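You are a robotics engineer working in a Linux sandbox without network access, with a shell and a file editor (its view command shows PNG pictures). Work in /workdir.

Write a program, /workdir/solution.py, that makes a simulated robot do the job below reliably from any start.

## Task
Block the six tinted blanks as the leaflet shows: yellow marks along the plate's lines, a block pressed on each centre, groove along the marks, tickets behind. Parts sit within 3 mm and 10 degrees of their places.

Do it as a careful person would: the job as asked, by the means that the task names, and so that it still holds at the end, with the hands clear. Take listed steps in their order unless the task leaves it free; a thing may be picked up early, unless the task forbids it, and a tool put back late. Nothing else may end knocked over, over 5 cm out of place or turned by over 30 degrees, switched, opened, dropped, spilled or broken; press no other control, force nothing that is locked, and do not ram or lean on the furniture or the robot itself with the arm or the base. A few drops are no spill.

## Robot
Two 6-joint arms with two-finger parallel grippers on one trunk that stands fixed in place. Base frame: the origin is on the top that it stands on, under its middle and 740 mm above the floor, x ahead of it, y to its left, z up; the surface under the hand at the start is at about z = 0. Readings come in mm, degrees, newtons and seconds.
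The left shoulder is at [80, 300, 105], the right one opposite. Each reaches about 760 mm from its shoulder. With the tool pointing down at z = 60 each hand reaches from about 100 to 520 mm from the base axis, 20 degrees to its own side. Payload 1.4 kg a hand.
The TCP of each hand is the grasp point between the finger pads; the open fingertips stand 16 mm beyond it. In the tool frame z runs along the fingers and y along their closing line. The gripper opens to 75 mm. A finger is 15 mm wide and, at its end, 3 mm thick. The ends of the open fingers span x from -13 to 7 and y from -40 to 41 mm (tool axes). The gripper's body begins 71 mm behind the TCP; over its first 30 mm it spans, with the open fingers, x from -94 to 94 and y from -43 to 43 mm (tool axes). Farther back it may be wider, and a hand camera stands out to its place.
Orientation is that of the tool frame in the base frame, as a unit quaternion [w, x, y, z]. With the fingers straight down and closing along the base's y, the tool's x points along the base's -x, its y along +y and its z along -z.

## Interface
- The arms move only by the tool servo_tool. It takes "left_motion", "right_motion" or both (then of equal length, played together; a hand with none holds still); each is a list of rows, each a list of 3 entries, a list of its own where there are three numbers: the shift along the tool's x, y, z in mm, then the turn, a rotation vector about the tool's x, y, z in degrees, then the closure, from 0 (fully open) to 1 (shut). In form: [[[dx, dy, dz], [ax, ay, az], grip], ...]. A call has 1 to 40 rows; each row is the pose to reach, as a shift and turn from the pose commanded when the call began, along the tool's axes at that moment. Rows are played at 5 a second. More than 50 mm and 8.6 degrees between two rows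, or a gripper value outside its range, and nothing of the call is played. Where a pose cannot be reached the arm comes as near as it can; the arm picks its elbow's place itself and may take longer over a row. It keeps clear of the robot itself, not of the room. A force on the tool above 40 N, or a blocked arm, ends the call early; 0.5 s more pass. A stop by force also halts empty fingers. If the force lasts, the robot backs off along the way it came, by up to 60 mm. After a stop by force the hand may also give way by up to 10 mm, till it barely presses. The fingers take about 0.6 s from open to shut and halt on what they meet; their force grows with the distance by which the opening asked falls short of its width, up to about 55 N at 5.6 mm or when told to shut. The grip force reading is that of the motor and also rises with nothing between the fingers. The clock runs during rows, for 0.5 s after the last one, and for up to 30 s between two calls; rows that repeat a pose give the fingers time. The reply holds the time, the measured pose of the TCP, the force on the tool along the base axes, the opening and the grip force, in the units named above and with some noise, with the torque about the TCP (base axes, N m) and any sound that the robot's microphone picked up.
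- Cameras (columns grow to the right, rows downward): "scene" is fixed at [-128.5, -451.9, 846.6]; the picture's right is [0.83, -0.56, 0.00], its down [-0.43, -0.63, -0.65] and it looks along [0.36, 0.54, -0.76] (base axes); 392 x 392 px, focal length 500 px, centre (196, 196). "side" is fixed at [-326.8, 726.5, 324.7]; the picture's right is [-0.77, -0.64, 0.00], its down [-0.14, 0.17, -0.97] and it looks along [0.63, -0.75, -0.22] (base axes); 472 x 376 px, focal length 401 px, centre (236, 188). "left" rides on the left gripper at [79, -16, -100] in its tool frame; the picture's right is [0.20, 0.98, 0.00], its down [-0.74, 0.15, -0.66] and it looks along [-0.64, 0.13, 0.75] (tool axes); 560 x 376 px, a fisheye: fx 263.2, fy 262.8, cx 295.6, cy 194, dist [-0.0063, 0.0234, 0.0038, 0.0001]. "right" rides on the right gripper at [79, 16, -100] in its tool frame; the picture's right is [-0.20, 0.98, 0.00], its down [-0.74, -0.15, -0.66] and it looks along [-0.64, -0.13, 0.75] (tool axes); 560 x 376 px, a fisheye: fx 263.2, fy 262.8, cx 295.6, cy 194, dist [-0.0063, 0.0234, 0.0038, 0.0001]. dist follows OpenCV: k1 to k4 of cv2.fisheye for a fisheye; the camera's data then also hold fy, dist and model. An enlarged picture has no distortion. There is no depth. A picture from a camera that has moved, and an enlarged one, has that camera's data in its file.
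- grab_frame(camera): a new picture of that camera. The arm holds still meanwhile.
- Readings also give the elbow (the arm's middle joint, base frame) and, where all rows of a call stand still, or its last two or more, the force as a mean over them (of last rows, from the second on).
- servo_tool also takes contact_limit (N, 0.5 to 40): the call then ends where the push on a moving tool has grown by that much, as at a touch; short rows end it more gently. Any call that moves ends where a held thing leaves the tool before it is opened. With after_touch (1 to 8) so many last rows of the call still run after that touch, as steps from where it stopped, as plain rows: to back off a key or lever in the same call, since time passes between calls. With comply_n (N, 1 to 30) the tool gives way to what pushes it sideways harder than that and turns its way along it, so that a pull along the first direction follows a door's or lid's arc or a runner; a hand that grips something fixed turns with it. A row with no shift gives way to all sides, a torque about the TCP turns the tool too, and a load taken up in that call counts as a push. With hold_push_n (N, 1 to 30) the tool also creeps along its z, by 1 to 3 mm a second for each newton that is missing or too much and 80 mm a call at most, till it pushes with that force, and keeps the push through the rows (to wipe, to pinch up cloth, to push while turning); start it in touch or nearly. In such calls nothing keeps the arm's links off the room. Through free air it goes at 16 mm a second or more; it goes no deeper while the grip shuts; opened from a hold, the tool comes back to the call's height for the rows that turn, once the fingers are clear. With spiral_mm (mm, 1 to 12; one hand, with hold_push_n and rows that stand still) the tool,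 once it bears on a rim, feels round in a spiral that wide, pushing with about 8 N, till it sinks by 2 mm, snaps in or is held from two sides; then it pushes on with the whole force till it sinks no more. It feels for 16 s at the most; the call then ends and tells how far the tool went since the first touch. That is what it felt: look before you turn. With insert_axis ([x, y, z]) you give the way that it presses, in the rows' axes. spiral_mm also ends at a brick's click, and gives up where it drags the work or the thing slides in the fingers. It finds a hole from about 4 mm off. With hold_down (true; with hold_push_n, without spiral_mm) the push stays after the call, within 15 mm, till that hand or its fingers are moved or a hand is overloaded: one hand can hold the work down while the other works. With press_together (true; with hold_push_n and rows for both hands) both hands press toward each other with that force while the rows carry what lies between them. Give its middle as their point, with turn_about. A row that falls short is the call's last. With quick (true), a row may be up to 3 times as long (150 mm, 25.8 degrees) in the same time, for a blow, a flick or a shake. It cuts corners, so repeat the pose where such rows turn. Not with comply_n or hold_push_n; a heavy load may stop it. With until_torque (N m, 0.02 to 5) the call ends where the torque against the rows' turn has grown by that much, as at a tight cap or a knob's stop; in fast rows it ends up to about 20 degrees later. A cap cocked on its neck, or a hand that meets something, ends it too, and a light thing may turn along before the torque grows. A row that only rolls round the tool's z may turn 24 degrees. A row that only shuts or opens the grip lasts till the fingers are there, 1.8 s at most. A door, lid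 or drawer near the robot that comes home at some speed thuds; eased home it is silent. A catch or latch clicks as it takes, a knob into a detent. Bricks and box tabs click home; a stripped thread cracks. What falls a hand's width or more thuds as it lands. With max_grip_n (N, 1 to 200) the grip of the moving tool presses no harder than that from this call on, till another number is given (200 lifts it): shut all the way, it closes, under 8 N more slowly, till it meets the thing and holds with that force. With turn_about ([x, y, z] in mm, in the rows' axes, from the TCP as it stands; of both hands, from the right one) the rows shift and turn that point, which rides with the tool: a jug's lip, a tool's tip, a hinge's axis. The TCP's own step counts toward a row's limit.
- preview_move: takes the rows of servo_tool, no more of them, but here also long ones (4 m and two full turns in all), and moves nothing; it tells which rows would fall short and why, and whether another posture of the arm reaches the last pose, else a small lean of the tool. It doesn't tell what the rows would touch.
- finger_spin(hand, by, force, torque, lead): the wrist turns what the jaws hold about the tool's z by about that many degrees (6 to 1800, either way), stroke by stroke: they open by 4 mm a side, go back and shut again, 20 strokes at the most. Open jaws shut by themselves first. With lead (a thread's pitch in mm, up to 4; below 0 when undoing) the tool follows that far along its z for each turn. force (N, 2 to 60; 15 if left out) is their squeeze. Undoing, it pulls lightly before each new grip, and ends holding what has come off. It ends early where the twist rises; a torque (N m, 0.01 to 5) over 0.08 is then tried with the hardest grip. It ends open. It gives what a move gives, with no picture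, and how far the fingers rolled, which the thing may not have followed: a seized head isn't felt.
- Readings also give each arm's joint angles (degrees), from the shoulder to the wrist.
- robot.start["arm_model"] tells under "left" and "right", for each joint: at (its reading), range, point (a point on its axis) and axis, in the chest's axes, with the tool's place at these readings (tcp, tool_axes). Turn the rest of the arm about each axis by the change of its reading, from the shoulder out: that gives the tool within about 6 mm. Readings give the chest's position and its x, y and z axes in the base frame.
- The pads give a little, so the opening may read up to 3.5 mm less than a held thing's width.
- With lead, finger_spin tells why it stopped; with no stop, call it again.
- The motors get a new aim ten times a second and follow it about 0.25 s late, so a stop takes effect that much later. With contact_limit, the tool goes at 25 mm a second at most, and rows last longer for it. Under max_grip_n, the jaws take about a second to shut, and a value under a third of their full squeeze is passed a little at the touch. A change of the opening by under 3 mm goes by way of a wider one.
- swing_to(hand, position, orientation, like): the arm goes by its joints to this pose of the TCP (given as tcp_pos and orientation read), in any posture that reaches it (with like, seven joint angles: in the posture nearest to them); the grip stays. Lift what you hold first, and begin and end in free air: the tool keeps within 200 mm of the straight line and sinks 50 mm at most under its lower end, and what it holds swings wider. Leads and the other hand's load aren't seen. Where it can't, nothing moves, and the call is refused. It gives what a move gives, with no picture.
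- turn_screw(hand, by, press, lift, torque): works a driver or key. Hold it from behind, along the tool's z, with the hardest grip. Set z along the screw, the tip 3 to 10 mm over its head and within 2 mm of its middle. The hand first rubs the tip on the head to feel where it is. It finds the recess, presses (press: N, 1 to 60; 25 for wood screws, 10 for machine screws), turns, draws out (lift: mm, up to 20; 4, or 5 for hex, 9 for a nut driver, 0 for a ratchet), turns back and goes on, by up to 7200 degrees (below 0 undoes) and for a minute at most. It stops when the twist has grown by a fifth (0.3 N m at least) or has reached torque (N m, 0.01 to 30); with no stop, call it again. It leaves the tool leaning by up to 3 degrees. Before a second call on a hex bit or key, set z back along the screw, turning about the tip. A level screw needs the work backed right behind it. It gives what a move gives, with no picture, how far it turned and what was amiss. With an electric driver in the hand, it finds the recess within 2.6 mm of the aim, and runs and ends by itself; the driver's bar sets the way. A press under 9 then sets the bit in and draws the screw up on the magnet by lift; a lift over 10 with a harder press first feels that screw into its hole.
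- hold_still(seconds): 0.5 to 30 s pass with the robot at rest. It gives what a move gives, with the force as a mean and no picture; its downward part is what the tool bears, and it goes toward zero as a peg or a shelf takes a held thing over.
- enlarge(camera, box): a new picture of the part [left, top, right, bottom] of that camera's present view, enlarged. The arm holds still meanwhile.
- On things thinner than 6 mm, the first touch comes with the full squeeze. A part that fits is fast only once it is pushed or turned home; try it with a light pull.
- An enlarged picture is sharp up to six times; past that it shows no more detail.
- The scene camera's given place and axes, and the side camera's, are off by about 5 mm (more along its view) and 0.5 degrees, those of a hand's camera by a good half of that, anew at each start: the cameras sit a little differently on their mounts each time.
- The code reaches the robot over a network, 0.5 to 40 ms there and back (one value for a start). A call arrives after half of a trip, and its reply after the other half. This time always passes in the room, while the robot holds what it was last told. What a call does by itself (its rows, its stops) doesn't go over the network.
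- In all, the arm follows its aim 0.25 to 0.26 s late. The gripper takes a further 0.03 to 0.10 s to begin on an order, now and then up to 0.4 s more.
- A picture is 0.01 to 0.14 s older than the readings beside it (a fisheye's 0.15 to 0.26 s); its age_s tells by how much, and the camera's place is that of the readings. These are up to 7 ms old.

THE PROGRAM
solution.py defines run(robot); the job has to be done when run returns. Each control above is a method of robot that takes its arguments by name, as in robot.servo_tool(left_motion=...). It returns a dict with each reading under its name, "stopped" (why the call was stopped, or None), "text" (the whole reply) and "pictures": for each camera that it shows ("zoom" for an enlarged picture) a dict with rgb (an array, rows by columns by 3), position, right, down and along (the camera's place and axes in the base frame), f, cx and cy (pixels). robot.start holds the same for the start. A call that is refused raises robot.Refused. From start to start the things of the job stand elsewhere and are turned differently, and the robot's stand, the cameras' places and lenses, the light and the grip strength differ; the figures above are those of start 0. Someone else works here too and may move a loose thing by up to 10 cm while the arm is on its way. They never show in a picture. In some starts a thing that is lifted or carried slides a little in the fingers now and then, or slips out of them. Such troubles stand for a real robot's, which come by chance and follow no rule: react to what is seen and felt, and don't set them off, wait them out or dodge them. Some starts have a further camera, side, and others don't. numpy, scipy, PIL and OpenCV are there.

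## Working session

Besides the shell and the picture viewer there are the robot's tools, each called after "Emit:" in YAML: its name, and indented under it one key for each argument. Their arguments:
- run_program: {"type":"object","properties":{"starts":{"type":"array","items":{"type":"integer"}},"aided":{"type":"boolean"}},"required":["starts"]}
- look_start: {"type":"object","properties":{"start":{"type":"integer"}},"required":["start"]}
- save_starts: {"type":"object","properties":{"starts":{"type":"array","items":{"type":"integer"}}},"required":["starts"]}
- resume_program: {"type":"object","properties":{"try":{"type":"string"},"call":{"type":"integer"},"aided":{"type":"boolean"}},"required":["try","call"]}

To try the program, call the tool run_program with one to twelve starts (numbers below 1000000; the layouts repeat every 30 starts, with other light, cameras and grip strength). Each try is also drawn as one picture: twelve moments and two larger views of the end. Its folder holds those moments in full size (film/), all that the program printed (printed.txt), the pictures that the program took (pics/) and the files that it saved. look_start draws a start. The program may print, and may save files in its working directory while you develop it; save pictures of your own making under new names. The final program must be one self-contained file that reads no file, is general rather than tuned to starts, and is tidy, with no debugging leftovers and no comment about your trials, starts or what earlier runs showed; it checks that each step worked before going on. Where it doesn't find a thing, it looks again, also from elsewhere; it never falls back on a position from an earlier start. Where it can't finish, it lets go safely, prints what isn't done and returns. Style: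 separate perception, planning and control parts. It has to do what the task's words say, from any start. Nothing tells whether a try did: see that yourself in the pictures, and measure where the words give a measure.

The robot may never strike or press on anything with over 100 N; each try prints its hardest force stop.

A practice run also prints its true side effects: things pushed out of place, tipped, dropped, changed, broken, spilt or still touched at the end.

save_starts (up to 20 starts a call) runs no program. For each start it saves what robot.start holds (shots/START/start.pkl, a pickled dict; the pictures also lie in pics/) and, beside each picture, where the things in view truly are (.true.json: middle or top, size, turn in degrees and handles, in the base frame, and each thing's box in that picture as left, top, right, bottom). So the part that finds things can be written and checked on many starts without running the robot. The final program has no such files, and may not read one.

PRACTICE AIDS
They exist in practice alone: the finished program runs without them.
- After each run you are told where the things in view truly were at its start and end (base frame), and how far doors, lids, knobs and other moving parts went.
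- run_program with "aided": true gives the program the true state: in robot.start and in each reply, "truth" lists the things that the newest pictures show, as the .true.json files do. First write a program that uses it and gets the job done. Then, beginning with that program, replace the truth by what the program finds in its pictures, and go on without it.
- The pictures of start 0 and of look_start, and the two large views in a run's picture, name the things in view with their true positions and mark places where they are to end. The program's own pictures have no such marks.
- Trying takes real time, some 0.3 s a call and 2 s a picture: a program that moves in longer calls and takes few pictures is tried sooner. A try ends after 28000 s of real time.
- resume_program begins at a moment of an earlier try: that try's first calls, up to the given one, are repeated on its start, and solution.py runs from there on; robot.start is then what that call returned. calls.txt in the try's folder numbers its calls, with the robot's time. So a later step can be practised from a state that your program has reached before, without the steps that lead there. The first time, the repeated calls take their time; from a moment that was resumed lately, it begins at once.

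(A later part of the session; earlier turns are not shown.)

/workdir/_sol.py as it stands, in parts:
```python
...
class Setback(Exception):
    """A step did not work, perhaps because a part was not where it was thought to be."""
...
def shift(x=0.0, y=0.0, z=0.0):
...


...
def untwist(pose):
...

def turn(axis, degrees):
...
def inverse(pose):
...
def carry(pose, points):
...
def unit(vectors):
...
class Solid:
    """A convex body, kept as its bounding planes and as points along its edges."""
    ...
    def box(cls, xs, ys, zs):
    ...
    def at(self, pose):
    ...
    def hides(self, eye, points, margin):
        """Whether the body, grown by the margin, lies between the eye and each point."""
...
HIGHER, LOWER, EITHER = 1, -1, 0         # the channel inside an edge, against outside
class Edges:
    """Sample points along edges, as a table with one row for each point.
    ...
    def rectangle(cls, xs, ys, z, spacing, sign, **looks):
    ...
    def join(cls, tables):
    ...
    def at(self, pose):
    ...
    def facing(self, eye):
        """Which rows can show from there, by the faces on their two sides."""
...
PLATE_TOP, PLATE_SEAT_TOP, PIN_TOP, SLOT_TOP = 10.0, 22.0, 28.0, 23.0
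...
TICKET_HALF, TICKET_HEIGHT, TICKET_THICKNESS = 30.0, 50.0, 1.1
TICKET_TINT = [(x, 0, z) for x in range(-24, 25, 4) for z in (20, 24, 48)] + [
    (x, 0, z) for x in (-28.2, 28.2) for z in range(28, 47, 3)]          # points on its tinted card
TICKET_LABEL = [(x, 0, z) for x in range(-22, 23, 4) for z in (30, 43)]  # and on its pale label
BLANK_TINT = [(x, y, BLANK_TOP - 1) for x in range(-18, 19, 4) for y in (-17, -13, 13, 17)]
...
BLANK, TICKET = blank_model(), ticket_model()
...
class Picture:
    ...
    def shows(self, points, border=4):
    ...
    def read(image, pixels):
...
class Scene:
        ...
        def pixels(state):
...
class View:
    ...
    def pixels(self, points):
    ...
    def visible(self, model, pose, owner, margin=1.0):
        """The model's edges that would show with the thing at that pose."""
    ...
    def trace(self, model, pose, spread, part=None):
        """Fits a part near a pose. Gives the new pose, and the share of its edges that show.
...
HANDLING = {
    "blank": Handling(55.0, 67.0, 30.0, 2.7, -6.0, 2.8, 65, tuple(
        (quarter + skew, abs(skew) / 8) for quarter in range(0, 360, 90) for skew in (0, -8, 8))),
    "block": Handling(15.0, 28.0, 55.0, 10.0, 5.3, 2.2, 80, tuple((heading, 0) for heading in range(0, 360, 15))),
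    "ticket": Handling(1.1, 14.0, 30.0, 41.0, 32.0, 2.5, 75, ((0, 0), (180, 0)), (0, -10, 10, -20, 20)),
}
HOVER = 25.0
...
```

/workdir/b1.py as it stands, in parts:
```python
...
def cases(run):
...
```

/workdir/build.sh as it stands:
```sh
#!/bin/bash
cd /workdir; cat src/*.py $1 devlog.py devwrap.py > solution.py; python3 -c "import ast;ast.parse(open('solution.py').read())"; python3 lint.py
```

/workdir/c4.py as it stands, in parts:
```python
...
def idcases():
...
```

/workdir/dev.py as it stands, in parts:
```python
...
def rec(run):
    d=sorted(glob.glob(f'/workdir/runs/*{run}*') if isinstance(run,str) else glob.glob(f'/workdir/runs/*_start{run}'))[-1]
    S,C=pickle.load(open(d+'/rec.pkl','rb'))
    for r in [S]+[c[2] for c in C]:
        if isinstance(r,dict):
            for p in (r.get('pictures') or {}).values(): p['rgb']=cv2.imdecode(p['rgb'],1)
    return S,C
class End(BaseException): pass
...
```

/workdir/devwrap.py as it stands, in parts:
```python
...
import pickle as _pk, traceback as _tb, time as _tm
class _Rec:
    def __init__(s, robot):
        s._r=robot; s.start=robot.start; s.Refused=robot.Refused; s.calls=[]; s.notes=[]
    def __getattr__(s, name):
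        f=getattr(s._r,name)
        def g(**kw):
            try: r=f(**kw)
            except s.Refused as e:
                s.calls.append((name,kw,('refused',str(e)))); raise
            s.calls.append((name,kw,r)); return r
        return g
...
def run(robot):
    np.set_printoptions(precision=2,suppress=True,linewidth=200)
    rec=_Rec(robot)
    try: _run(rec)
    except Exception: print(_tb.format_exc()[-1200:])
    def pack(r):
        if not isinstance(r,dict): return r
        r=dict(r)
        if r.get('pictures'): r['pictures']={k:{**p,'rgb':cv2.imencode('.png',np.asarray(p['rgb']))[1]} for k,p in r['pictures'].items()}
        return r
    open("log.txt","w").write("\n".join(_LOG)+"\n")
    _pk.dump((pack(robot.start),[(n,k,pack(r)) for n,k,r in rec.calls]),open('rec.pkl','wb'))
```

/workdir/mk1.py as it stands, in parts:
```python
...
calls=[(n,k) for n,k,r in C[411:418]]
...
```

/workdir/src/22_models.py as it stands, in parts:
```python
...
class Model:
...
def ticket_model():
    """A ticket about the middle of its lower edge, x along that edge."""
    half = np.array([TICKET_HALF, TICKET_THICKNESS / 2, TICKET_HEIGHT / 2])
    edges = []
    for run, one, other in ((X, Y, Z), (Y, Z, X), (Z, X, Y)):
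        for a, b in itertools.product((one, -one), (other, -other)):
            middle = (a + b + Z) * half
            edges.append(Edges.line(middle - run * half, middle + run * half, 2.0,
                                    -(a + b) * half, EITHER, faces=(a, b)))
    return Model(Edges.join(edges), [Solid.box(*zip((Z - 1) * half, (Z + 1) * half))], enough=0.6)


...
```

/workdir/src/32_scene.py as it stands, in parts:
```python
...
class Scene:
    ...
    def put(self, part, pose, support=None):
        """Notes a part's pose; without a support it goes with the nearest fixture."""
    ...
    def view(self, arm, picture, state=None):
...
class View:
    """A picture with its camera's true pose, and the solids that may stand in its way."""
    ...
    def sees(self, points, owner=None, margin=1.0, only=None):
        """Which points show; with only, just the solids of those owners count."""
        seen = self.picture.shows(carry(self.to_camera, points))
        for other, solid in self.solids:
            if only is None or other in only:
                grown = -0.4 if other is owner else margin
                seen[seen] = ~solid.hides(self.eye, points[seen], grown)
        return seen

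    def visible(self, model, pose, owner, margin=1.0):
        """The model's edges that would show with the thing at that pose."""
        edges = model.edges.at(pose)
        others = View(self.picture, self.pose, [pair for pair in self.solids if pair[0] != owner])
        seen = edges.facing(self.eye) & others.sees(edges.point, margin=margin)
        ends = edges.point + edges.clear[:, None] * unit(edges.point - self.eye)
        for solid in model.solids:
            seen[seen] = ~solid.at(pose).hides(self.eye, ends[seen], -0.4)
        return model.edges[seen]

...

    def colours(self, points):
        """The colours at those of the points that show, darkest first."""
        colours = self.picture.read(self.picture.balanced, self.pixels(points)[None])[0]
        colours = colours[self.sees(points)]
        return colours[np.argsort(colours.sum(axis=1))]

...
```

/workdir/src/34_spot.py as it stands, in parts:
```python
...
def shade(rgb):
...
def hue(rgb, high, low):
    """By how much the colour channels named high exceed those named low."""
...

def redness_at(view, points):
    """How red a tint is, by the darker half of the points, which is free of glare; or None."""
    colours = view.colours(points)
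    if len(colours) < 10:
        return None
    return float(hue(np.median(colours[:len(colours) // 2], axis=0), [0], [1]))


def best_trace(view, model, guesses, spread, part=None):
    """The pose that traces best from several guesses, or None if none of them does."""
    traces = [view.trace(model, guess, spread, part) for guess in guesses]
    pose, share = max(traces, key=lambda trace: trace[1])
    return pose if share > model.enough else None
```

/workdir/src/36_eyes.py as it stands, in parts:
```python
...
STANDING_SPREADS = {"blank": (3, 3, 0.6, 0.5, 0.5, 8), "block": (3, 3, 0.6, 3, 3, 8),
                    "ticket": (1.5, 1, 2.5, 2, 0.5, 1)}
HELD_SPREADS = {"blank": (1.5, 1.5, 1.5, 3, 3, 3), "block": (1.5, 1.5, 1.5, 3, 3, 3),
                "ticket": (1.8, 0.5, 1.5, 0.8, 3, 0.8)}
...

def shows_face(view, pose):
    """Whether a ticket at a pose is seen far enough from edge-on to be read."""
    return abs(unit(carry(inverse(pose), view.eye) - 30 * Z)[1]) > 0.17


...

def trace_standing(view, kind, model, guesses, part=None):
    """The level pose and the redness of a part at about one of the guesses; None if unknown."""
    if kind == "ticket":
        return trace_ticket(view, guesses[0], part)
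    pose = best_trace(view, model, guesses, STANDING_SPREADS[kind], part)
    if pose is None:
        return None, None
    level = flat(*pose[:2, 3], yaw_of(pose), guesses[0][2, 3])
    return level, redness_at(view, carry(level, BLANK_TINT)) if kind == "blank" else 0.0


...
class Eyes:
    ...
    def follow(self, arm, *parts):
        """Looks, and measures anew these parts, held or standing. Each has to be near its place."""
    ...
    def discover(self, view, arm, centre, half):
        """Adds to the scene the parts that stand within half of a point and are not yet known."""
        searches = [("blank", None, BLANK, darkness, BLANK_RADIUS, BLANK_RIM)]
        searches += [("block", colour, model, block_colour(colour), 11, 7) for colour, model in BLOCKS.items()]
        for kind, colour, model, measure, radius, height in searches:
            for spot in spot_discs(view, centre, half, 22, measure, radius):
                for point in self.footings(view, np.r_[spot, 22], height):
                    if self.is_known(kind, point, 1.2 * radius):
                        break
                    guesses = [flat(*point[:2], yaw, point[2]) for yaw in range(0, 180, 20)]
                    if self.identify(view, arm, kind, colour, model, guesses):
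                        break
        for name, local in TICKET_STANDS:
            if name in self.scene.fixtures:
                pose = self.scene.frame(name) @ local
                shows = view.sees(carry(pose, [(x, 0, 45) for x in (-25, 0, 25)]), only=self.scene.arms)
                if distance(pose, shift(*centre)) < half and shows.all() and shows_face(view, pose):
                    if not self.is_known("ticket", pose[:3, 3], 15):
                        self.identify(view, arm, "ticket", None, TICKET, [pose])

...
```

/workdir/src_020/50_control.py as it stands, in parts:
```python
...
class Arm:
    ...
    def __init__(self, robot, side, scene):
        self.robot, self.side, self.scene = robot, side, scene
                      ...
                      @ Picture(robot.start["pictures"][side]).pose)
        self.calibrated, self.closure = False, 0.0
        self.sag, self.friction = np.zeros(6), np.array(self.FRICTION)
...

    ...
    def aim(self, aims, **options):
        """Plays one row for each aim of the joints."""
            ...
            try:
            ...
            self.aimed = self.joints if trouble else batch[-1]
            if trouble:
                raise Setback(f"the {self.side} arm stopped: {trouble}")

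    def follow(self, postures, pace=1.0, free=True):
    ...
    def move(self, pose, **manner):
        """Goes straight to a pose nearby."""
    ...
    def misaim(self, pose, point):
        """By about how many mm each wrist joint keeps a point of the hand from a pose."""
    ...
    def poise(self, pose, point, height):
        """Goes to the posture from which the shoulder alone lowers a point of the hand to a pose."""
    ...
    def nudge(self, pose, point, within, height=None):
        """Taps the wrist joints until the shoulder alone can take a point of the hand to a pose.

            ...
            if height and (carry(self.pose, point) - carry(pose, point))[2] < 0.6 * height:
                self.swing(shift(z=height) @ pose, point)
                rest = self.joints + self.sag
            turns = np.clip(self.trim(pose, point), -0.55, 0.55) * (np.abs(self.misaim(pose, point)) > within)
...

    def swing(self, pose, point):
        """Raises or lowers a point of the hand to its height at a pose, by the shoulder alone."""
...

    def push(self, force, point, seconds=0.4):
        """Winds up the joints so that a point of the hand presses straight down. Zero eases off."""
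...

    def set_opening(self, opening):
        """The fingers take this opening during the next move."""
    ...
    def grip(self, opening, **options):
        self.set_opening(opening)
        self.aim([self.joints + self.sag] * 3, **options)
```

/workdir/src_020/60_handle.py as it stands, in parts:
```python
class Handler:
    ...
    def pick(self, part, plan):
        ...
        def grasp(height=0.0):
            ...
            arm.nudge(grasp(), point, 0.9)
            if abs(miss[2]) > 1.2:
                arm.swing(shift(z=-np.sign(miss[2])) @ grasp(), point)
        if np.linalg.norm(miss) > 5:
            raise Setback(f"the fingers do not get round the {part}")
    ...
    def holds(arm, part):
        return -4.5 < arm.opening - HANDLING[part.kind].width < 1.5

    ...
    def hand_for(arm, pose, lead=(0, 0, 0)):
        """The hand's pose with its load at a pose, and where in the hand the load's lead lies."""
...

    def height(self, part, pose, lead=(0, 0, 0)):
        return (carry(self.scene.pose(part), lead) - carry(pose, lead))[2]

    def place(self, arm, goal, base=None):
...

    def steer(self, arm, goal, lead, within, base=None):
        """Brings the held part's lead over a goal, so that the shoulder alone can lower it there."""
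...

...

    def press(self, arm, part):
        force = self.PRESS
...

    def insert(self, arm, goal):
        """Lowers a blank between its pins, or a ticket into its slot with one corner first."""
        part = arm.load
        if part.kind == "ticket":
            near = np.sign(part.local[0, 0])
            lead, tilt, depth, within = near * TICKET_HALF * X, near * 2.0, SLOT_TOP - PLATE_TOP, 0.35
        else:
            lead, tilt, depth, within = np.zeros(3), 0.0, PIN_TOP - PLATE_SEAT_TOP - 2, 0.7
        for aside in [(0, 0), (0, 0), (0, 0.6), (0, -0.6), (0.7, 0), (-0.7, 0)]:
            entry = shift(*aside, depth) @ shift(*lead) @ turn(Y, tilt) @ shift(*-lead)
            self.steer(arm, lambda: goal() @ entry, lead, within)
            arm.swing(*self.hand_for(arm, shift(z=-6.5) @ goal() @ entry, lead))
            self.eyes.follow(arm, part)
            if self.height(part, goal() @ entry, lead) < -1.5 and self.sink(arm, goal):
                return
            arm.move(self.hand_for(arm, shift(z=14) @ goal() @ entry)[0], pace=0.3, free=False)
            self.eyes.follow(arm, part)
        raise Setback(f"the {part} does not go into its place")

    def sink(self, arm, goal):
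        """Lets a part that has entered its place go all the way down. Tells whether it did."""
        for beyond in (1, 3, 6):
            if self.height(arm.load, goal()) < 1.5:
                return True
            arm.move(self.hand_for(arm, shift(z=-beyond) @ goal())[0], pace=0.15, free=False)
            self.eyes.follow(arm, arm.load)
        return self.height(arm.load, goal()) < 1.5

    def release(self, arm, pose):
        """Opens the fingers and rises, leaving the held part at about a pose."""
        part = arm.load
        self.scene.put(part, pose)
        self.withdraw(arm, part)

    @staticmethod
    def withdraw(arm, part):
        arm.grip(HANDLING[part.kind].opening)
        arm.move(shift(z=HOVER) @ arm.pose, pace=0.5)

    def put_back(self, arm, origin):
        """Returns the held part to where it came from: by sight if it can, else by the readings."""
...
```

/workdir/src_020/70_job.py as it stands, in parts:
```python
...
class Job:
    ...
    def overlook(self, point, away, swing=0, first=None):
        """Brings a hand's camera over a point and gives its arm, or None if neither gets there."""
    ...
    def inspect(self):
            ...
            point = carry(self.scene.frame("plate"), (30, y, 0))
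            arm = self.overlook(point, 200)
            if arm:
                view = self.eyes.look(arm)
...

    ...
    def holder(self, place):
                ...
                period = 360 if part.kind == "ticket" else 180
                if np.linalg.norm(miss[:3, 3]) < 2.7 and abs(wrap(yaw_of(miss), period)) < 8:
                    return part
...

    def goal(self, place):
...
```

```bash
cd /workdir; python3 - <<'E'
def sub(f,a,b):
    s=open('src/'+f).read();assert s.count(a)==1,(f,a,s.count(a));open('src/'+f,'w').write(s.replace(a,b))
s=open('src/36_eyes.py').read()
a=s.index("def shows_face(");b=s.index("def trace_standing(")
s=s[:a]+'''def near_face(view, pose):
    """The pose of a ticket's face toward the camera, or None where it is seen nearly edge-on."""
    toward = unit(carry(inverse(pose), view.eye) - 30 * Z)[1]
    return pose @ shift(y=np.sign(toward) * TICKET_THICKNESS / 2) if abs(toward) > 0.17 else None


def trace_ticket(view, stand, part=None):
    """The upright pose and the redness of a ticket that leans in a slot; None where unknown.

    Where its face shows, its label has to be there, paler than its card.
    """
    pose = best_trace(view, TICKET, [stand @ turn(X, lean) for lean in (0, -3.5, 3.5)],
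                      STANDING_SPREADS["ticket"], part)
    if pose is None:
        return None, None
    face = near_face(view, pose)
    if face is None:
        return stand, None
    card, label = (view.colours(carry(face, points), part) for points in (TICKET_TINT, TICKET_LABEL))
    if min(len(card), len(label)) < 10:
        return stand, None
    if shade(label[len(label) // 4]) - shade(card[3 * len(card) // 4]) < 0.2:
        return None, None
    rise = (inverse(stand) @ pose)[2, 3]
    return stand @ shift(z=rise * (abs(rise) > 2.5)), redness_of(card)


'''+s[b:]
s=s.replace('''    return level, redness_at(view, carry(level, BLANK_TINT)) if kind == "blank" else 0.0''','''    return level, redness_of(view.colours(carry(level, BLANK_TINT), part)) if kind == "blank" else 0.0''')
s=s.replace("shows.all() and shows_face(view, pose):","shows.all() and near_face(view, pose) is not None:")
s=s.replace("guesses; None if unknown.","guesses; None where unknown.")
open('src/36_eyes.py','w').write(s)
s=open('src/34_spot.py').read()
a=s.index("def redness_at(");b=s.index("def best_trace(")
s=s[:a]+'''def redness_of(colours):
    """How red a tint is, by the darker half of its colours, which is free of glare; or None."""
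    if len(colours) < 10:
        return None
    return float(hue(np.median(colours[:len(colours) // 2], axis=0), [0], [1]))


'''+s[b:]
open('src/34_spot.py','w').write(s)
sub('32_scene.py','''    def colours(self, points):''','''    def colours(self, points, owner):''')
sub('32_scene.py','''colours[self.sees(points)]''','''colours[self.sees(points, owner)]''')
sub('32_scene.py','''        """Which points show; with only, just the solids of those owners count."""
        seen = self.picture.shows(carry(self.to_camera, points))
        for other, solid in self.solids:
            if only is None or other in only:
                grown = -0.4 if other is owner else margin
                seen[seen] = ~solid.hides(self.eye, points[seen], grown)
        return seen
''','''        """Which points show past all solids but their owner's; with only, past those owners'."""
        seen = self.picture.shows(carry(self.to_camera, points))
        for other, solid in self.solids:
            if other != owner and (only is None or other in only):
                seen[seen] = ~solid.hides(self.eye, points[seen], margin)
        return seen
''')
sub('32_scene.py','''        others = View(self.picture, self.pose, [pair for pair in self.solids if pair[0] != owner])
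        seen = edges.facing(self.eye) & others.sees(edges.point, margin=margin)
''','''        seen = edges.facing(self.eye) & self.sees(edges.point, owner, margin)
''')

# control
sub('50_control.py',"self.calibrated, self.closure = False, 0.0","self.calibrated, self.closure, self.slipped = False, 0.0, False")
sub('50_control.py','''            if trouble:
                raise Setback''','''            if trouble:
                self.slipped |= "left the tool" in trouble
                raise Setback''')
sub('50_control.py','''                self.swing(shift(z=height) @ pose, point)
''','''                self.level(shift(z=height) @ pose, point)
''')
sub('50_control.py','''    def push(self''','''    def level(self, pose, point):
        """Swings, a little farther each time, until a point of the hand is at its height at a pose."""
        beyond = 0.0
        for _ in range(4):
            short = (carry(pose, point) - carry(self.pose, point))[2]
            if abs(short) < 1.3:
                return
            beyond = beyond + 1.5 * np.sign(short) if beyond * short > 0 else 0.5 * np.sign(short)
            self.swing(shift(z=beyond) @ pose, point)

    def push(self''')
sub('50_control.py','''        self.set_opening(opening)
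        self.aim(''','''        self.set_opening(opening)
        self.slipped = False
        self.aim(''')
sub('60_handle.py','''            if abs(miss[2]) > 1.2:
                arm.swing(shift(z=-np.sign(miss[2])) @ grasp(), point)
''','''            arm.level(grasp(), point)
''')
sub('60_handle.py',"return -4.5 < arm.opening","return not arm.slipped and -4.5 < arm.opening")
s=open('src/60_handle.py').read()
a=s.index("    def steer(");b=s.index("    def press(")
s=s[:a]+'''    def steer(self, arm, goal, lead, within, looks, base=None):
        """Brings the held part's lead over a goal, so that the shoulder alone can lower it there.

        Tells whether that came right within so many looks.
        """
        part, height = arm.load, 13.0 if base else 10.0
        for look in range(looks):
            target = self.hand_for(arm, goal(), lead)
            if look == 0 or np.abs(arm.misaim(*target)).max() > 6:
                arm.poise(*target, height)
            else:
                arm.nudge(*target, 0.7 * within, height)
            self.eyes.follow(arm, part, base)
            if np.abs(arm.misaim(*self.hand_for(arm, goal(), lead))).max() < within * (1 + look / 6):
                return True
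        return False

    def stick(self, arm, goal, base):
        """Presses a block onto its blank. The pad takes at the first touch, so it aims well."""
        part = arm.load
        if not any(self.steer(arm, goal, (0, 0, 0), 0.55, 7, base) for _ in range(3)):
            raise Setback(f"the {part} could not be steered over its blank")
        try:
            arm.swing(*self.hand_for(arm, shift(z=-3) @ goal()))
            self.press(arm, part)
        except Setback:
            self.release(arm, goal())        # lifting it now would lift the blank as well
            raise

'''+s[b:]
a=s.index("    def insert(");b=s.index("    def put_back(")
s=s[:a]+'''    def insert(self, arm, goal):
        """Lowers a blank between its pins, or a ticket into its slot with one corner first.

        Where it comes down on a rim, it is lifted and tried again, a little to one side.
        """
        part = arm.load
        if part.kind == "ticket":
            near = np.sign(part.local[0, 0])
            lead, tilt, depth, within = near * TICKET_HALF * X, near * 3.0, SLOT_TOP - PLATE_TOP, 0.5
        else:
            lead, tilt, depth, within = np.zeros(3), 0.0, PIN_TOP - PLATE_SEAT_TOP - 2, 0.7
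        for aside in 2 * [(0, 0), (0, 0), (0, 0.6), (0, -0.6), (0.7, 0), (-0.7, 0)]:
            entry = shift(*aside, depth) @ shift(*lead) @ turn(Y, tilt) @ shift(*-lead)
            self.steer(arm, lambda: goal() @ entry, lead, within, 4)
            arm.swing(*self.hand_for(arm, shift(z=-6.5) @ goal() @ entry, lead))
            self.eyes.follow(arm, part)
            miss = self.miss(part, goal() @ entry, lead)
            if miss[2] < -1.5 and np.linalg.norm(miss[:2]) < 4 and self.sink(arm, goal):
                return
        raise Setback(f"the {part} does not go into its place")

    def sink(self, arm, goal):
        """Lets a part that has entered its place go all the way down. Tells whether it did."""
        for beyond in (1, 3, 6):
            if self.miss(arm.load, goal())[2] < 1.5:
                break
            arm.move(self.hand_for(arm, shift(z=-beyond) @ goal())[0], pace=0.15, free=False)
            self.eyes.follow(arm, arm.load)
        miss = self.miss(arm.load, goal())
        return miss[2] < 2.7 and np.linalg.norm(miss[:2]) < 4

    def release(self, arm, pose):
        """Opens the fingers and rises, leaving the held part at about a pose."""
        part = arm.load
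        self.scene.put(part, pose)
        if part.kind == "block":
            arm.grip(HANDLING["block"].width + 2.5)        # it settles on the dome between the pads
        self.withdraw(arm, part)

    @staticmethod
    def withdraw(arm, part):
        arm.grip(HANDLING[part.kind].opening)
        arm.move(shift(z=HOVER) @ arm.pose, pace=0.5)

'''+s[b:]
s=s.replace('''    def height(self, part, pose, lead=(0, 0, 0)):
        return (carry(self.scene.pose(part), lead) - carry(pose, lead))[2]
''','''    def miss(self, part, pose, lead=(0, 0, 0)):
        """How far a part's lead is from where it would be with the part at a pose."""
        return carry(self.scene.pose(part), lead) - carry(pose, lead)
''')
open('src/60_handle.py','w').write(s)
sub('70_job.py',"arm = self.overlook(point, 200)\n","arm = next(filter(None, (self.overlook(point, away) for away in (200, 260, 330))), None)\n")
sub('70_job.py',"< 2.7 and","< 2.9 and")

# dev tools: the pictures come from pics/
s=open('devwrap.py').read()
s=s.replace("{k:{**p,'rgb':cv2.imencode('.png',np.asarray(p['rgb']))[1]} for k,p in r['pictures'].items()}","{k:{**p,'rgb':None} for k,p in r['pictures'].items()}")
s=s.replace("s.calls.append((name,kw,r)); return r","s.calls.append((name,kw,_pack(r))); return r")
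a=s.index("    def pack(r)");b=s.index('    open("log.txt"')
pack=s[a:b];s=s[:a]+s[b:]
s=s.replace("class _Rec:",''.join(l[4:]+'\n' for l in pack.splitlines()).replace('def pack','def _pack')+"class _Rec:").replace("(pack(robot.start),[(n,k,pack(r)) for n,k,r in rec.calls])","(_pack(robot.start),rec.calls)")
open('devwrap.py','w').write(s)
s=open('dev.py').read()
s=s.replace("""    for r in [S]+[c[2] for c in C]:
        if isinstance(r,dict):
            for p in (r.get('pictures') or {}).values(): p['rgb']=cv2.imdecode(p['rgb'],1)
""","""    files=iter(sorted((f for f in glob.glob(d+'/pics/*.png') if '/000_' not in f),key=lambda f:int(f.split('/')[-1].split('_')[0])))
    for r in [S]+[c[2] for c in C]:
        if isinstance(r,dict):
            for k,p in (r.get('pictures') or {}).items():
                p['rgb']=cv2.imdecode(p['rgb'],1) if p['rgb'] is not None else cv2.imread(f'{d}/pics/000_{k}.png' if r is S else next(files))[...,::-1].copy()
""")
open('dev.py','w').write(s)
E
cat devwrap.py | head -12; cat > c5.py <<'E'
from c4 import *
for c,v in idcases():
    pose,red=trace_ticket(v,c['guesses'][0])
    if c['ok'] or red is not None: print(c['run'][-2:],c['i'],None if red is None else round(red,2),None if pose is None else round(pose[2,3],1),end=' | ')
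E
python3 c5.py; grep -n "sees(" src/*.py | cut -c1-140
```

```text
# ---- development wrapper
import pickle as _pk, traceback as _tb, time as _tm
def _pack(r):
    if not isinstance(r,dict): return r
    r=dict(r)
    if r.get('pictures'): r['pictures']={k:{**p,'rgb':None} for k,p in r['pictures'].items()}
    return r
class _Rec:
    def __init__(s, robot):
        s._r=robot; s.start=robot.start; s.Refused=robot.Refused; s.calls=[]; s.notes=[]
63 17 -0.49 10.9 | 63 18 -0.04 7.6 | 63 19 0.31 7.6 | 64 18 -0.49 7.6 | 64 19 -0.03 7.6 | 64 20 None None | 65 19 -0.49 10.9 | 65 20 -0.05 10.9 | 65 21 0.31 7.6 | 66 19 -0.44 7.6 | 66 20 -0.03 7.6 | 66 68 0.29 7.6 | 72 17 -0.48 10.9 | 72 43 -0.02 7.6 | 72 94 0.29 10.4 | 72 667 -0.48 10.3 | 72 838 -0.02 10.0 | 73 17 -0.48 7.6 | 73 18 -0.03 10.3 | 73 19 0.31 7.6 | 74 20 -0.41 7.6 | 74 21 -0.03 7.6 | 74 78 None None | 74 496 None None | 74 610 None None | 74 677 None None | 74 1062 None 10.0 | 74 1194 0.3 7.6 | 84 17 -0.49 7.6 | 84 18 -0.03 7.6 | 84 19 None None | 84 969 None 7.6 | 84 970 -0.02 7.6 | 86 18 -0.5 7.6 | 86 19 -0.03 7.6 | 86 20 0.31 7.6 | src/32_scene.py:162:    def sees(self, points, owner=None, margin=1.0, only=None):
src/32_scene.py:173:        seen = edges.facing(self.eye) & self.sees(edges.point, owner, margin)
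src/32_scene.py:200:        colours = colours[self.sees(points, owner)]
src/32_scene.py:207:        seen = self.sees(coarse.reshape(-1, 3), margin=3, only=("left", "right"))
src/36_eyes.py:161:                shows = view.sees(carry(pose, [(x, 0, 45) for x in (-25, 0, 25)]), only=self.scene.arms)
```

```bash
cd /workdir; cat > c6.py <<'E'
from c4 import *
import _sol
R=[]
for c,v in idcases():
    g=c['guesses'][0]
    pose,share=max((v.trace(TICKET,g@turn(X,l),(1.5,1,.5,2,.5,1)) for l in (0,-3.5,3.5)),key=lambda t:t[1])
    f=near_face(v,pose)
    if share<.9 or f is None: continue
    def prof(pts):
        P=carry(f,pts.reshape(-1,3)).reshape(pts.shape);return np.median(v.picture.read(v.picture.channels[0],v.pixels(P)),axis=1)
    zs=np.arange(22,50,.05);xs=np.arange(-30,30,.05)
    pz=np.gradient(ndimage.gaussian_filter1d(prof(np.array([[(x,0,z) for x in (-25,-24.5,24.5,25)] for z in zs])),6))
    px=np.gradient(ndimage.gaussian_filter1d(prof(np.array([[(x,0,z) for z in (29,30,43,44)] for x in xs])),6))
    R.append((zs[:160][pz[:160].argmax()],zs[400:][pz[400:].argmin()],xs[30:130][px[30:130].argmax()],xs[-130:-30][px[-130:-30].argmin()]))
print(np.percentile(R,(10,50,90),axis=0))
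E
python3 c6.py
```

```text
[[ 27.28  45.75 -26.81  26.33]
 [ 27.65  45.95 -26.7   26.6 ]
 [ 28.19  46.58 -26.59  26.66]]
```

```bash
cd /workdir; python3 - <<'E'
def sub(f,a,b):
    s=open('src/'+f).read();assert s.count(a)==1,(f,a,s.count(a));open('src/'+f,'w').write(s.replace(a,b))
sub('22_models.py','''    return Model(Edges.join(edges), [Solid.box(*zip((Z - 1)''','''    label = Edges.rectangle((-26.65, 26.65), (27.6, 46.0), 0, 2.5, HIGHER).at(turn(X, 90))
    label.faces[:] = (0, 1, -0.18), (0, -1, -0.18)         # it does not show from near edge-on
    edges += [label.at(shift(y=side * half[1])) for side in (1, -1)]
    return Model(Edges.join(edges), [Solid.box(*zip((Z - 1)''')
sub('36_eyes.py','"ticket": (1.5, 1, 2.5, 2, 0.5, 1)','"ticket": (1.5, 1, 1.5, 2, 0.5, 1)')
E
cat > c5.py <<'E'
from c4 import *
for c,v in idcases():
    g=c['guesses'][0];pose,red=trace_ticket(v,g)
    p,share=max((v.trace(TICKET,g@turn(X,l),STANDING_SPREADS['ticket']) for l in (0,-3.5,3.5)),key=lambda t:t[1])
    if c['ok'] or red is not None or share>.5: print(c['run'][-2:],c['i'],f'{share:.2f}',None if red is None else round(red,2),None if pose is None else round((inverse(g)@p)[2,3],1),end=' | ')
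E
python3 c5.py; cat > c7.py <<'E'
from b1 import *
for run in ('020_start72','020_start63'):
    o=[]
    for c,v,m,part in cases(run):
        if c['kind']!='ticket': continue
        held=c['support'] in('left','right')
        if held:
            p,sh=v.trace(m,c['before'],HELD_SPREADS['ticket'],part);e=v.visible(m,p,part)
            o.append((sh,(e.sign==HIGHER).sum(),*np.abs(untwist(inverse(c['after'])@p)[:3])))
        else: print('standing',c['i'],trace_ticket(v,c['before'],part)[0] is not None,end='; ')
    print('\n',np.percentile(o,(0,10,50,90,100),axis=0))
E
python3 c7.py
```

```text
63 17 0.99 -0.5 1.3 | 63 18 1.00 -0.04 0.6 | 63 19 1.00 0.32 1.1 | 64 18 0.99 -0.49 1.8 | 64 19 0.99 -0.03 1.7 | 64 20 1.00 0.34 1.1 | 65 19 0.99 -0.5 1.1 | 65 20 1.00 -0.05 1.4 | 65 21 1.00 0.31 1.3 | 66 19 0.99 -0.44 0.8 | 66 20 0.99 -0.03 1.2 | 66 68 0.98 0.29 1.3 | 72 17 0.98 -0.48 1.1 | 72 43 1.00 -0.01 1.2 | 72 67 0.52 None None | 72 94 0.98 0.29 2.1 | 72 667 0.99 -0.47 1.5 | 72 838 0.98 -0.03 0.5 | 73 17 0.98 -0.48 1.1 | 73 18 1.00 -0.03 0.6 | 73 19 1.00 0.32 0.2 | 74 20 0.98 -0.41 0.4 | 74 21 0.94 -0.03 0.6 | 74 78 0.53 None None | 74 79 0.53 None None | 74 496 0.47 None None | 74 610 0.51 None None | 74 611 0.51 None None | 74 636 0.50 None None | 74 677 0.57 None None | 74 1062 0.81 None 0.0 | 74 1194 0.99 0.31 0.7 | 84 17 0.99 -0.49 1.7 | 84 18 1.00 -0.04 1.2 | 84 19 0.99 0.32 1.3 | 84 969 0.48 None None | 84 970 0.99 -0.02 1.6 | 86 18 0.99 -0.49 1.7 | 86 19 0.99 -0.04 1.1 | 86 20 1.00 0.32 0.7 | standing 508 True; standing 512 True; standing 516 True; standing 536 True; standing 539 True; standing 542 True; standing 545 True; standing 548 True; standing 653 True; standing 670 True; standing 674 True; standing 830 True; standing 843 True; standing 846 True; standing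 851 True; standing 877 True; standing 881 True; standing 884 True; standing 904 True; standing 908 True; standing 912 True; standing 986 True; 
 [[ 0.63  0.    0.    0.    0.  ]
 [ 0.84  0.    0.02  0.    0.01]
 [ 0.96  9.    0.11  0.02  0.05]
 [ 0.99 22.6   0.29  0.09  0.19]
 [ 1.   23.    0.97  0.16  0.6 ]]
standing 444 True; standing 448 True; standing 494 True; standing 497 True; standing 501 True; standing 594 True; standing 598 True; standing 602 True; standing 917 True; standing 921 True; standing 960 True; 
 [[ 0.6   0.    0.    0.    0.  ]
 [ 0.8   0.    0.02  0.    0.01]
 [ 0.91  9.    0.16  0.02  0.06]
 [ 0.95 10.    0.67  0.09  0.4 ]
 [ 1.   13.    2.62  1.34  0.87]]
```

```bash
cd /workdir; sed -i 's/(abs(rise) > 2.5)/(abs(rise) > 3)/' src/36_eyes.py; ./build.sh; cat smoke.py | head -20; timeout 300 python3 smoke.py 2>&1 | tail -5
```

```text
unused globals [] unused methods []
# replays a recorded run against the current source + log, until the calls diverge
import sys,types,traceback
from dev import Replay,End,source
m=types.ModuleType('cur');sys.modules['cur']=m;exec(compile(source()+open('devlog.py').read(),'solution.py','exec'),m.__dict__)
R=Replay(sys.argv[1])
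try: m.run(R)
except End as e: print('diverged',e)
except Exception: print(traceback.format_exc()[-900:])
open('v/log.txt','w').write('\n'.join(m._LOG)+'\n')
print('\n'.join(m._LOG[-int(sys.argv[2]) if len(sys.argv)>2 else -8:]))
Traceback (most recent call last):
  File "/workdir/smoke.py", line 5, in <module>
    R=Replay(sys.argv[1])
             ~~~~~~~~^^^
IndexError: list index out of range
```

```bash
cd /workdir; timeout 500 python3 smoke.py 020_start64 14 2>&1 | cut -c1-130 | tail -15
```

```text
diverged (56, 'servo_tool')
  id #31 block [274 -148 25] NO 0.41
  id #32 block [280 -122 25] NO 0.26
  id #33 block [299 -149 25] NO 0.36
  id #34 block [301 -124 25] NO 0.26
  id #35 block [281 -212 9] blue 0.00 0.86
  id #36 block [326 -208 9] blue 0.00 0.99
  id #37 block [371 -205 9] blue 0.00 0.99
PICK #37 green blank right lean 0 cost 1.8 [376 -128 20] sag [-0.2 -0.1 -0.1 0.2 0.0 -0.0] fr [0.3 0.7 0.6 0.6 0.4 0.4]
   #40 al 0.89 blank 0.72 hand[-1.0 -2.2 27.0 -0.2 0.6 0.7]
   #43 al 0.88 blank 0.70 hand[0.1 0.1 1.9 0.0 0.1 0.3]
   #47 al 0.90 blank 0.97 w53.9 held[-1.1 -0.2 9.0]
   #50 al 0.91 blank 0.89 miss[-1.5 0.5 32.8 -1.0 1.0 -0.5] F[2 2 2]
    poise [54 35 76 66 87 -40]
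   #53 al 0.91 blank 0.85 miss[-0.9 -2.2 10.9 -0.9 -0.3 -0.1] F[3 4 -0]
```

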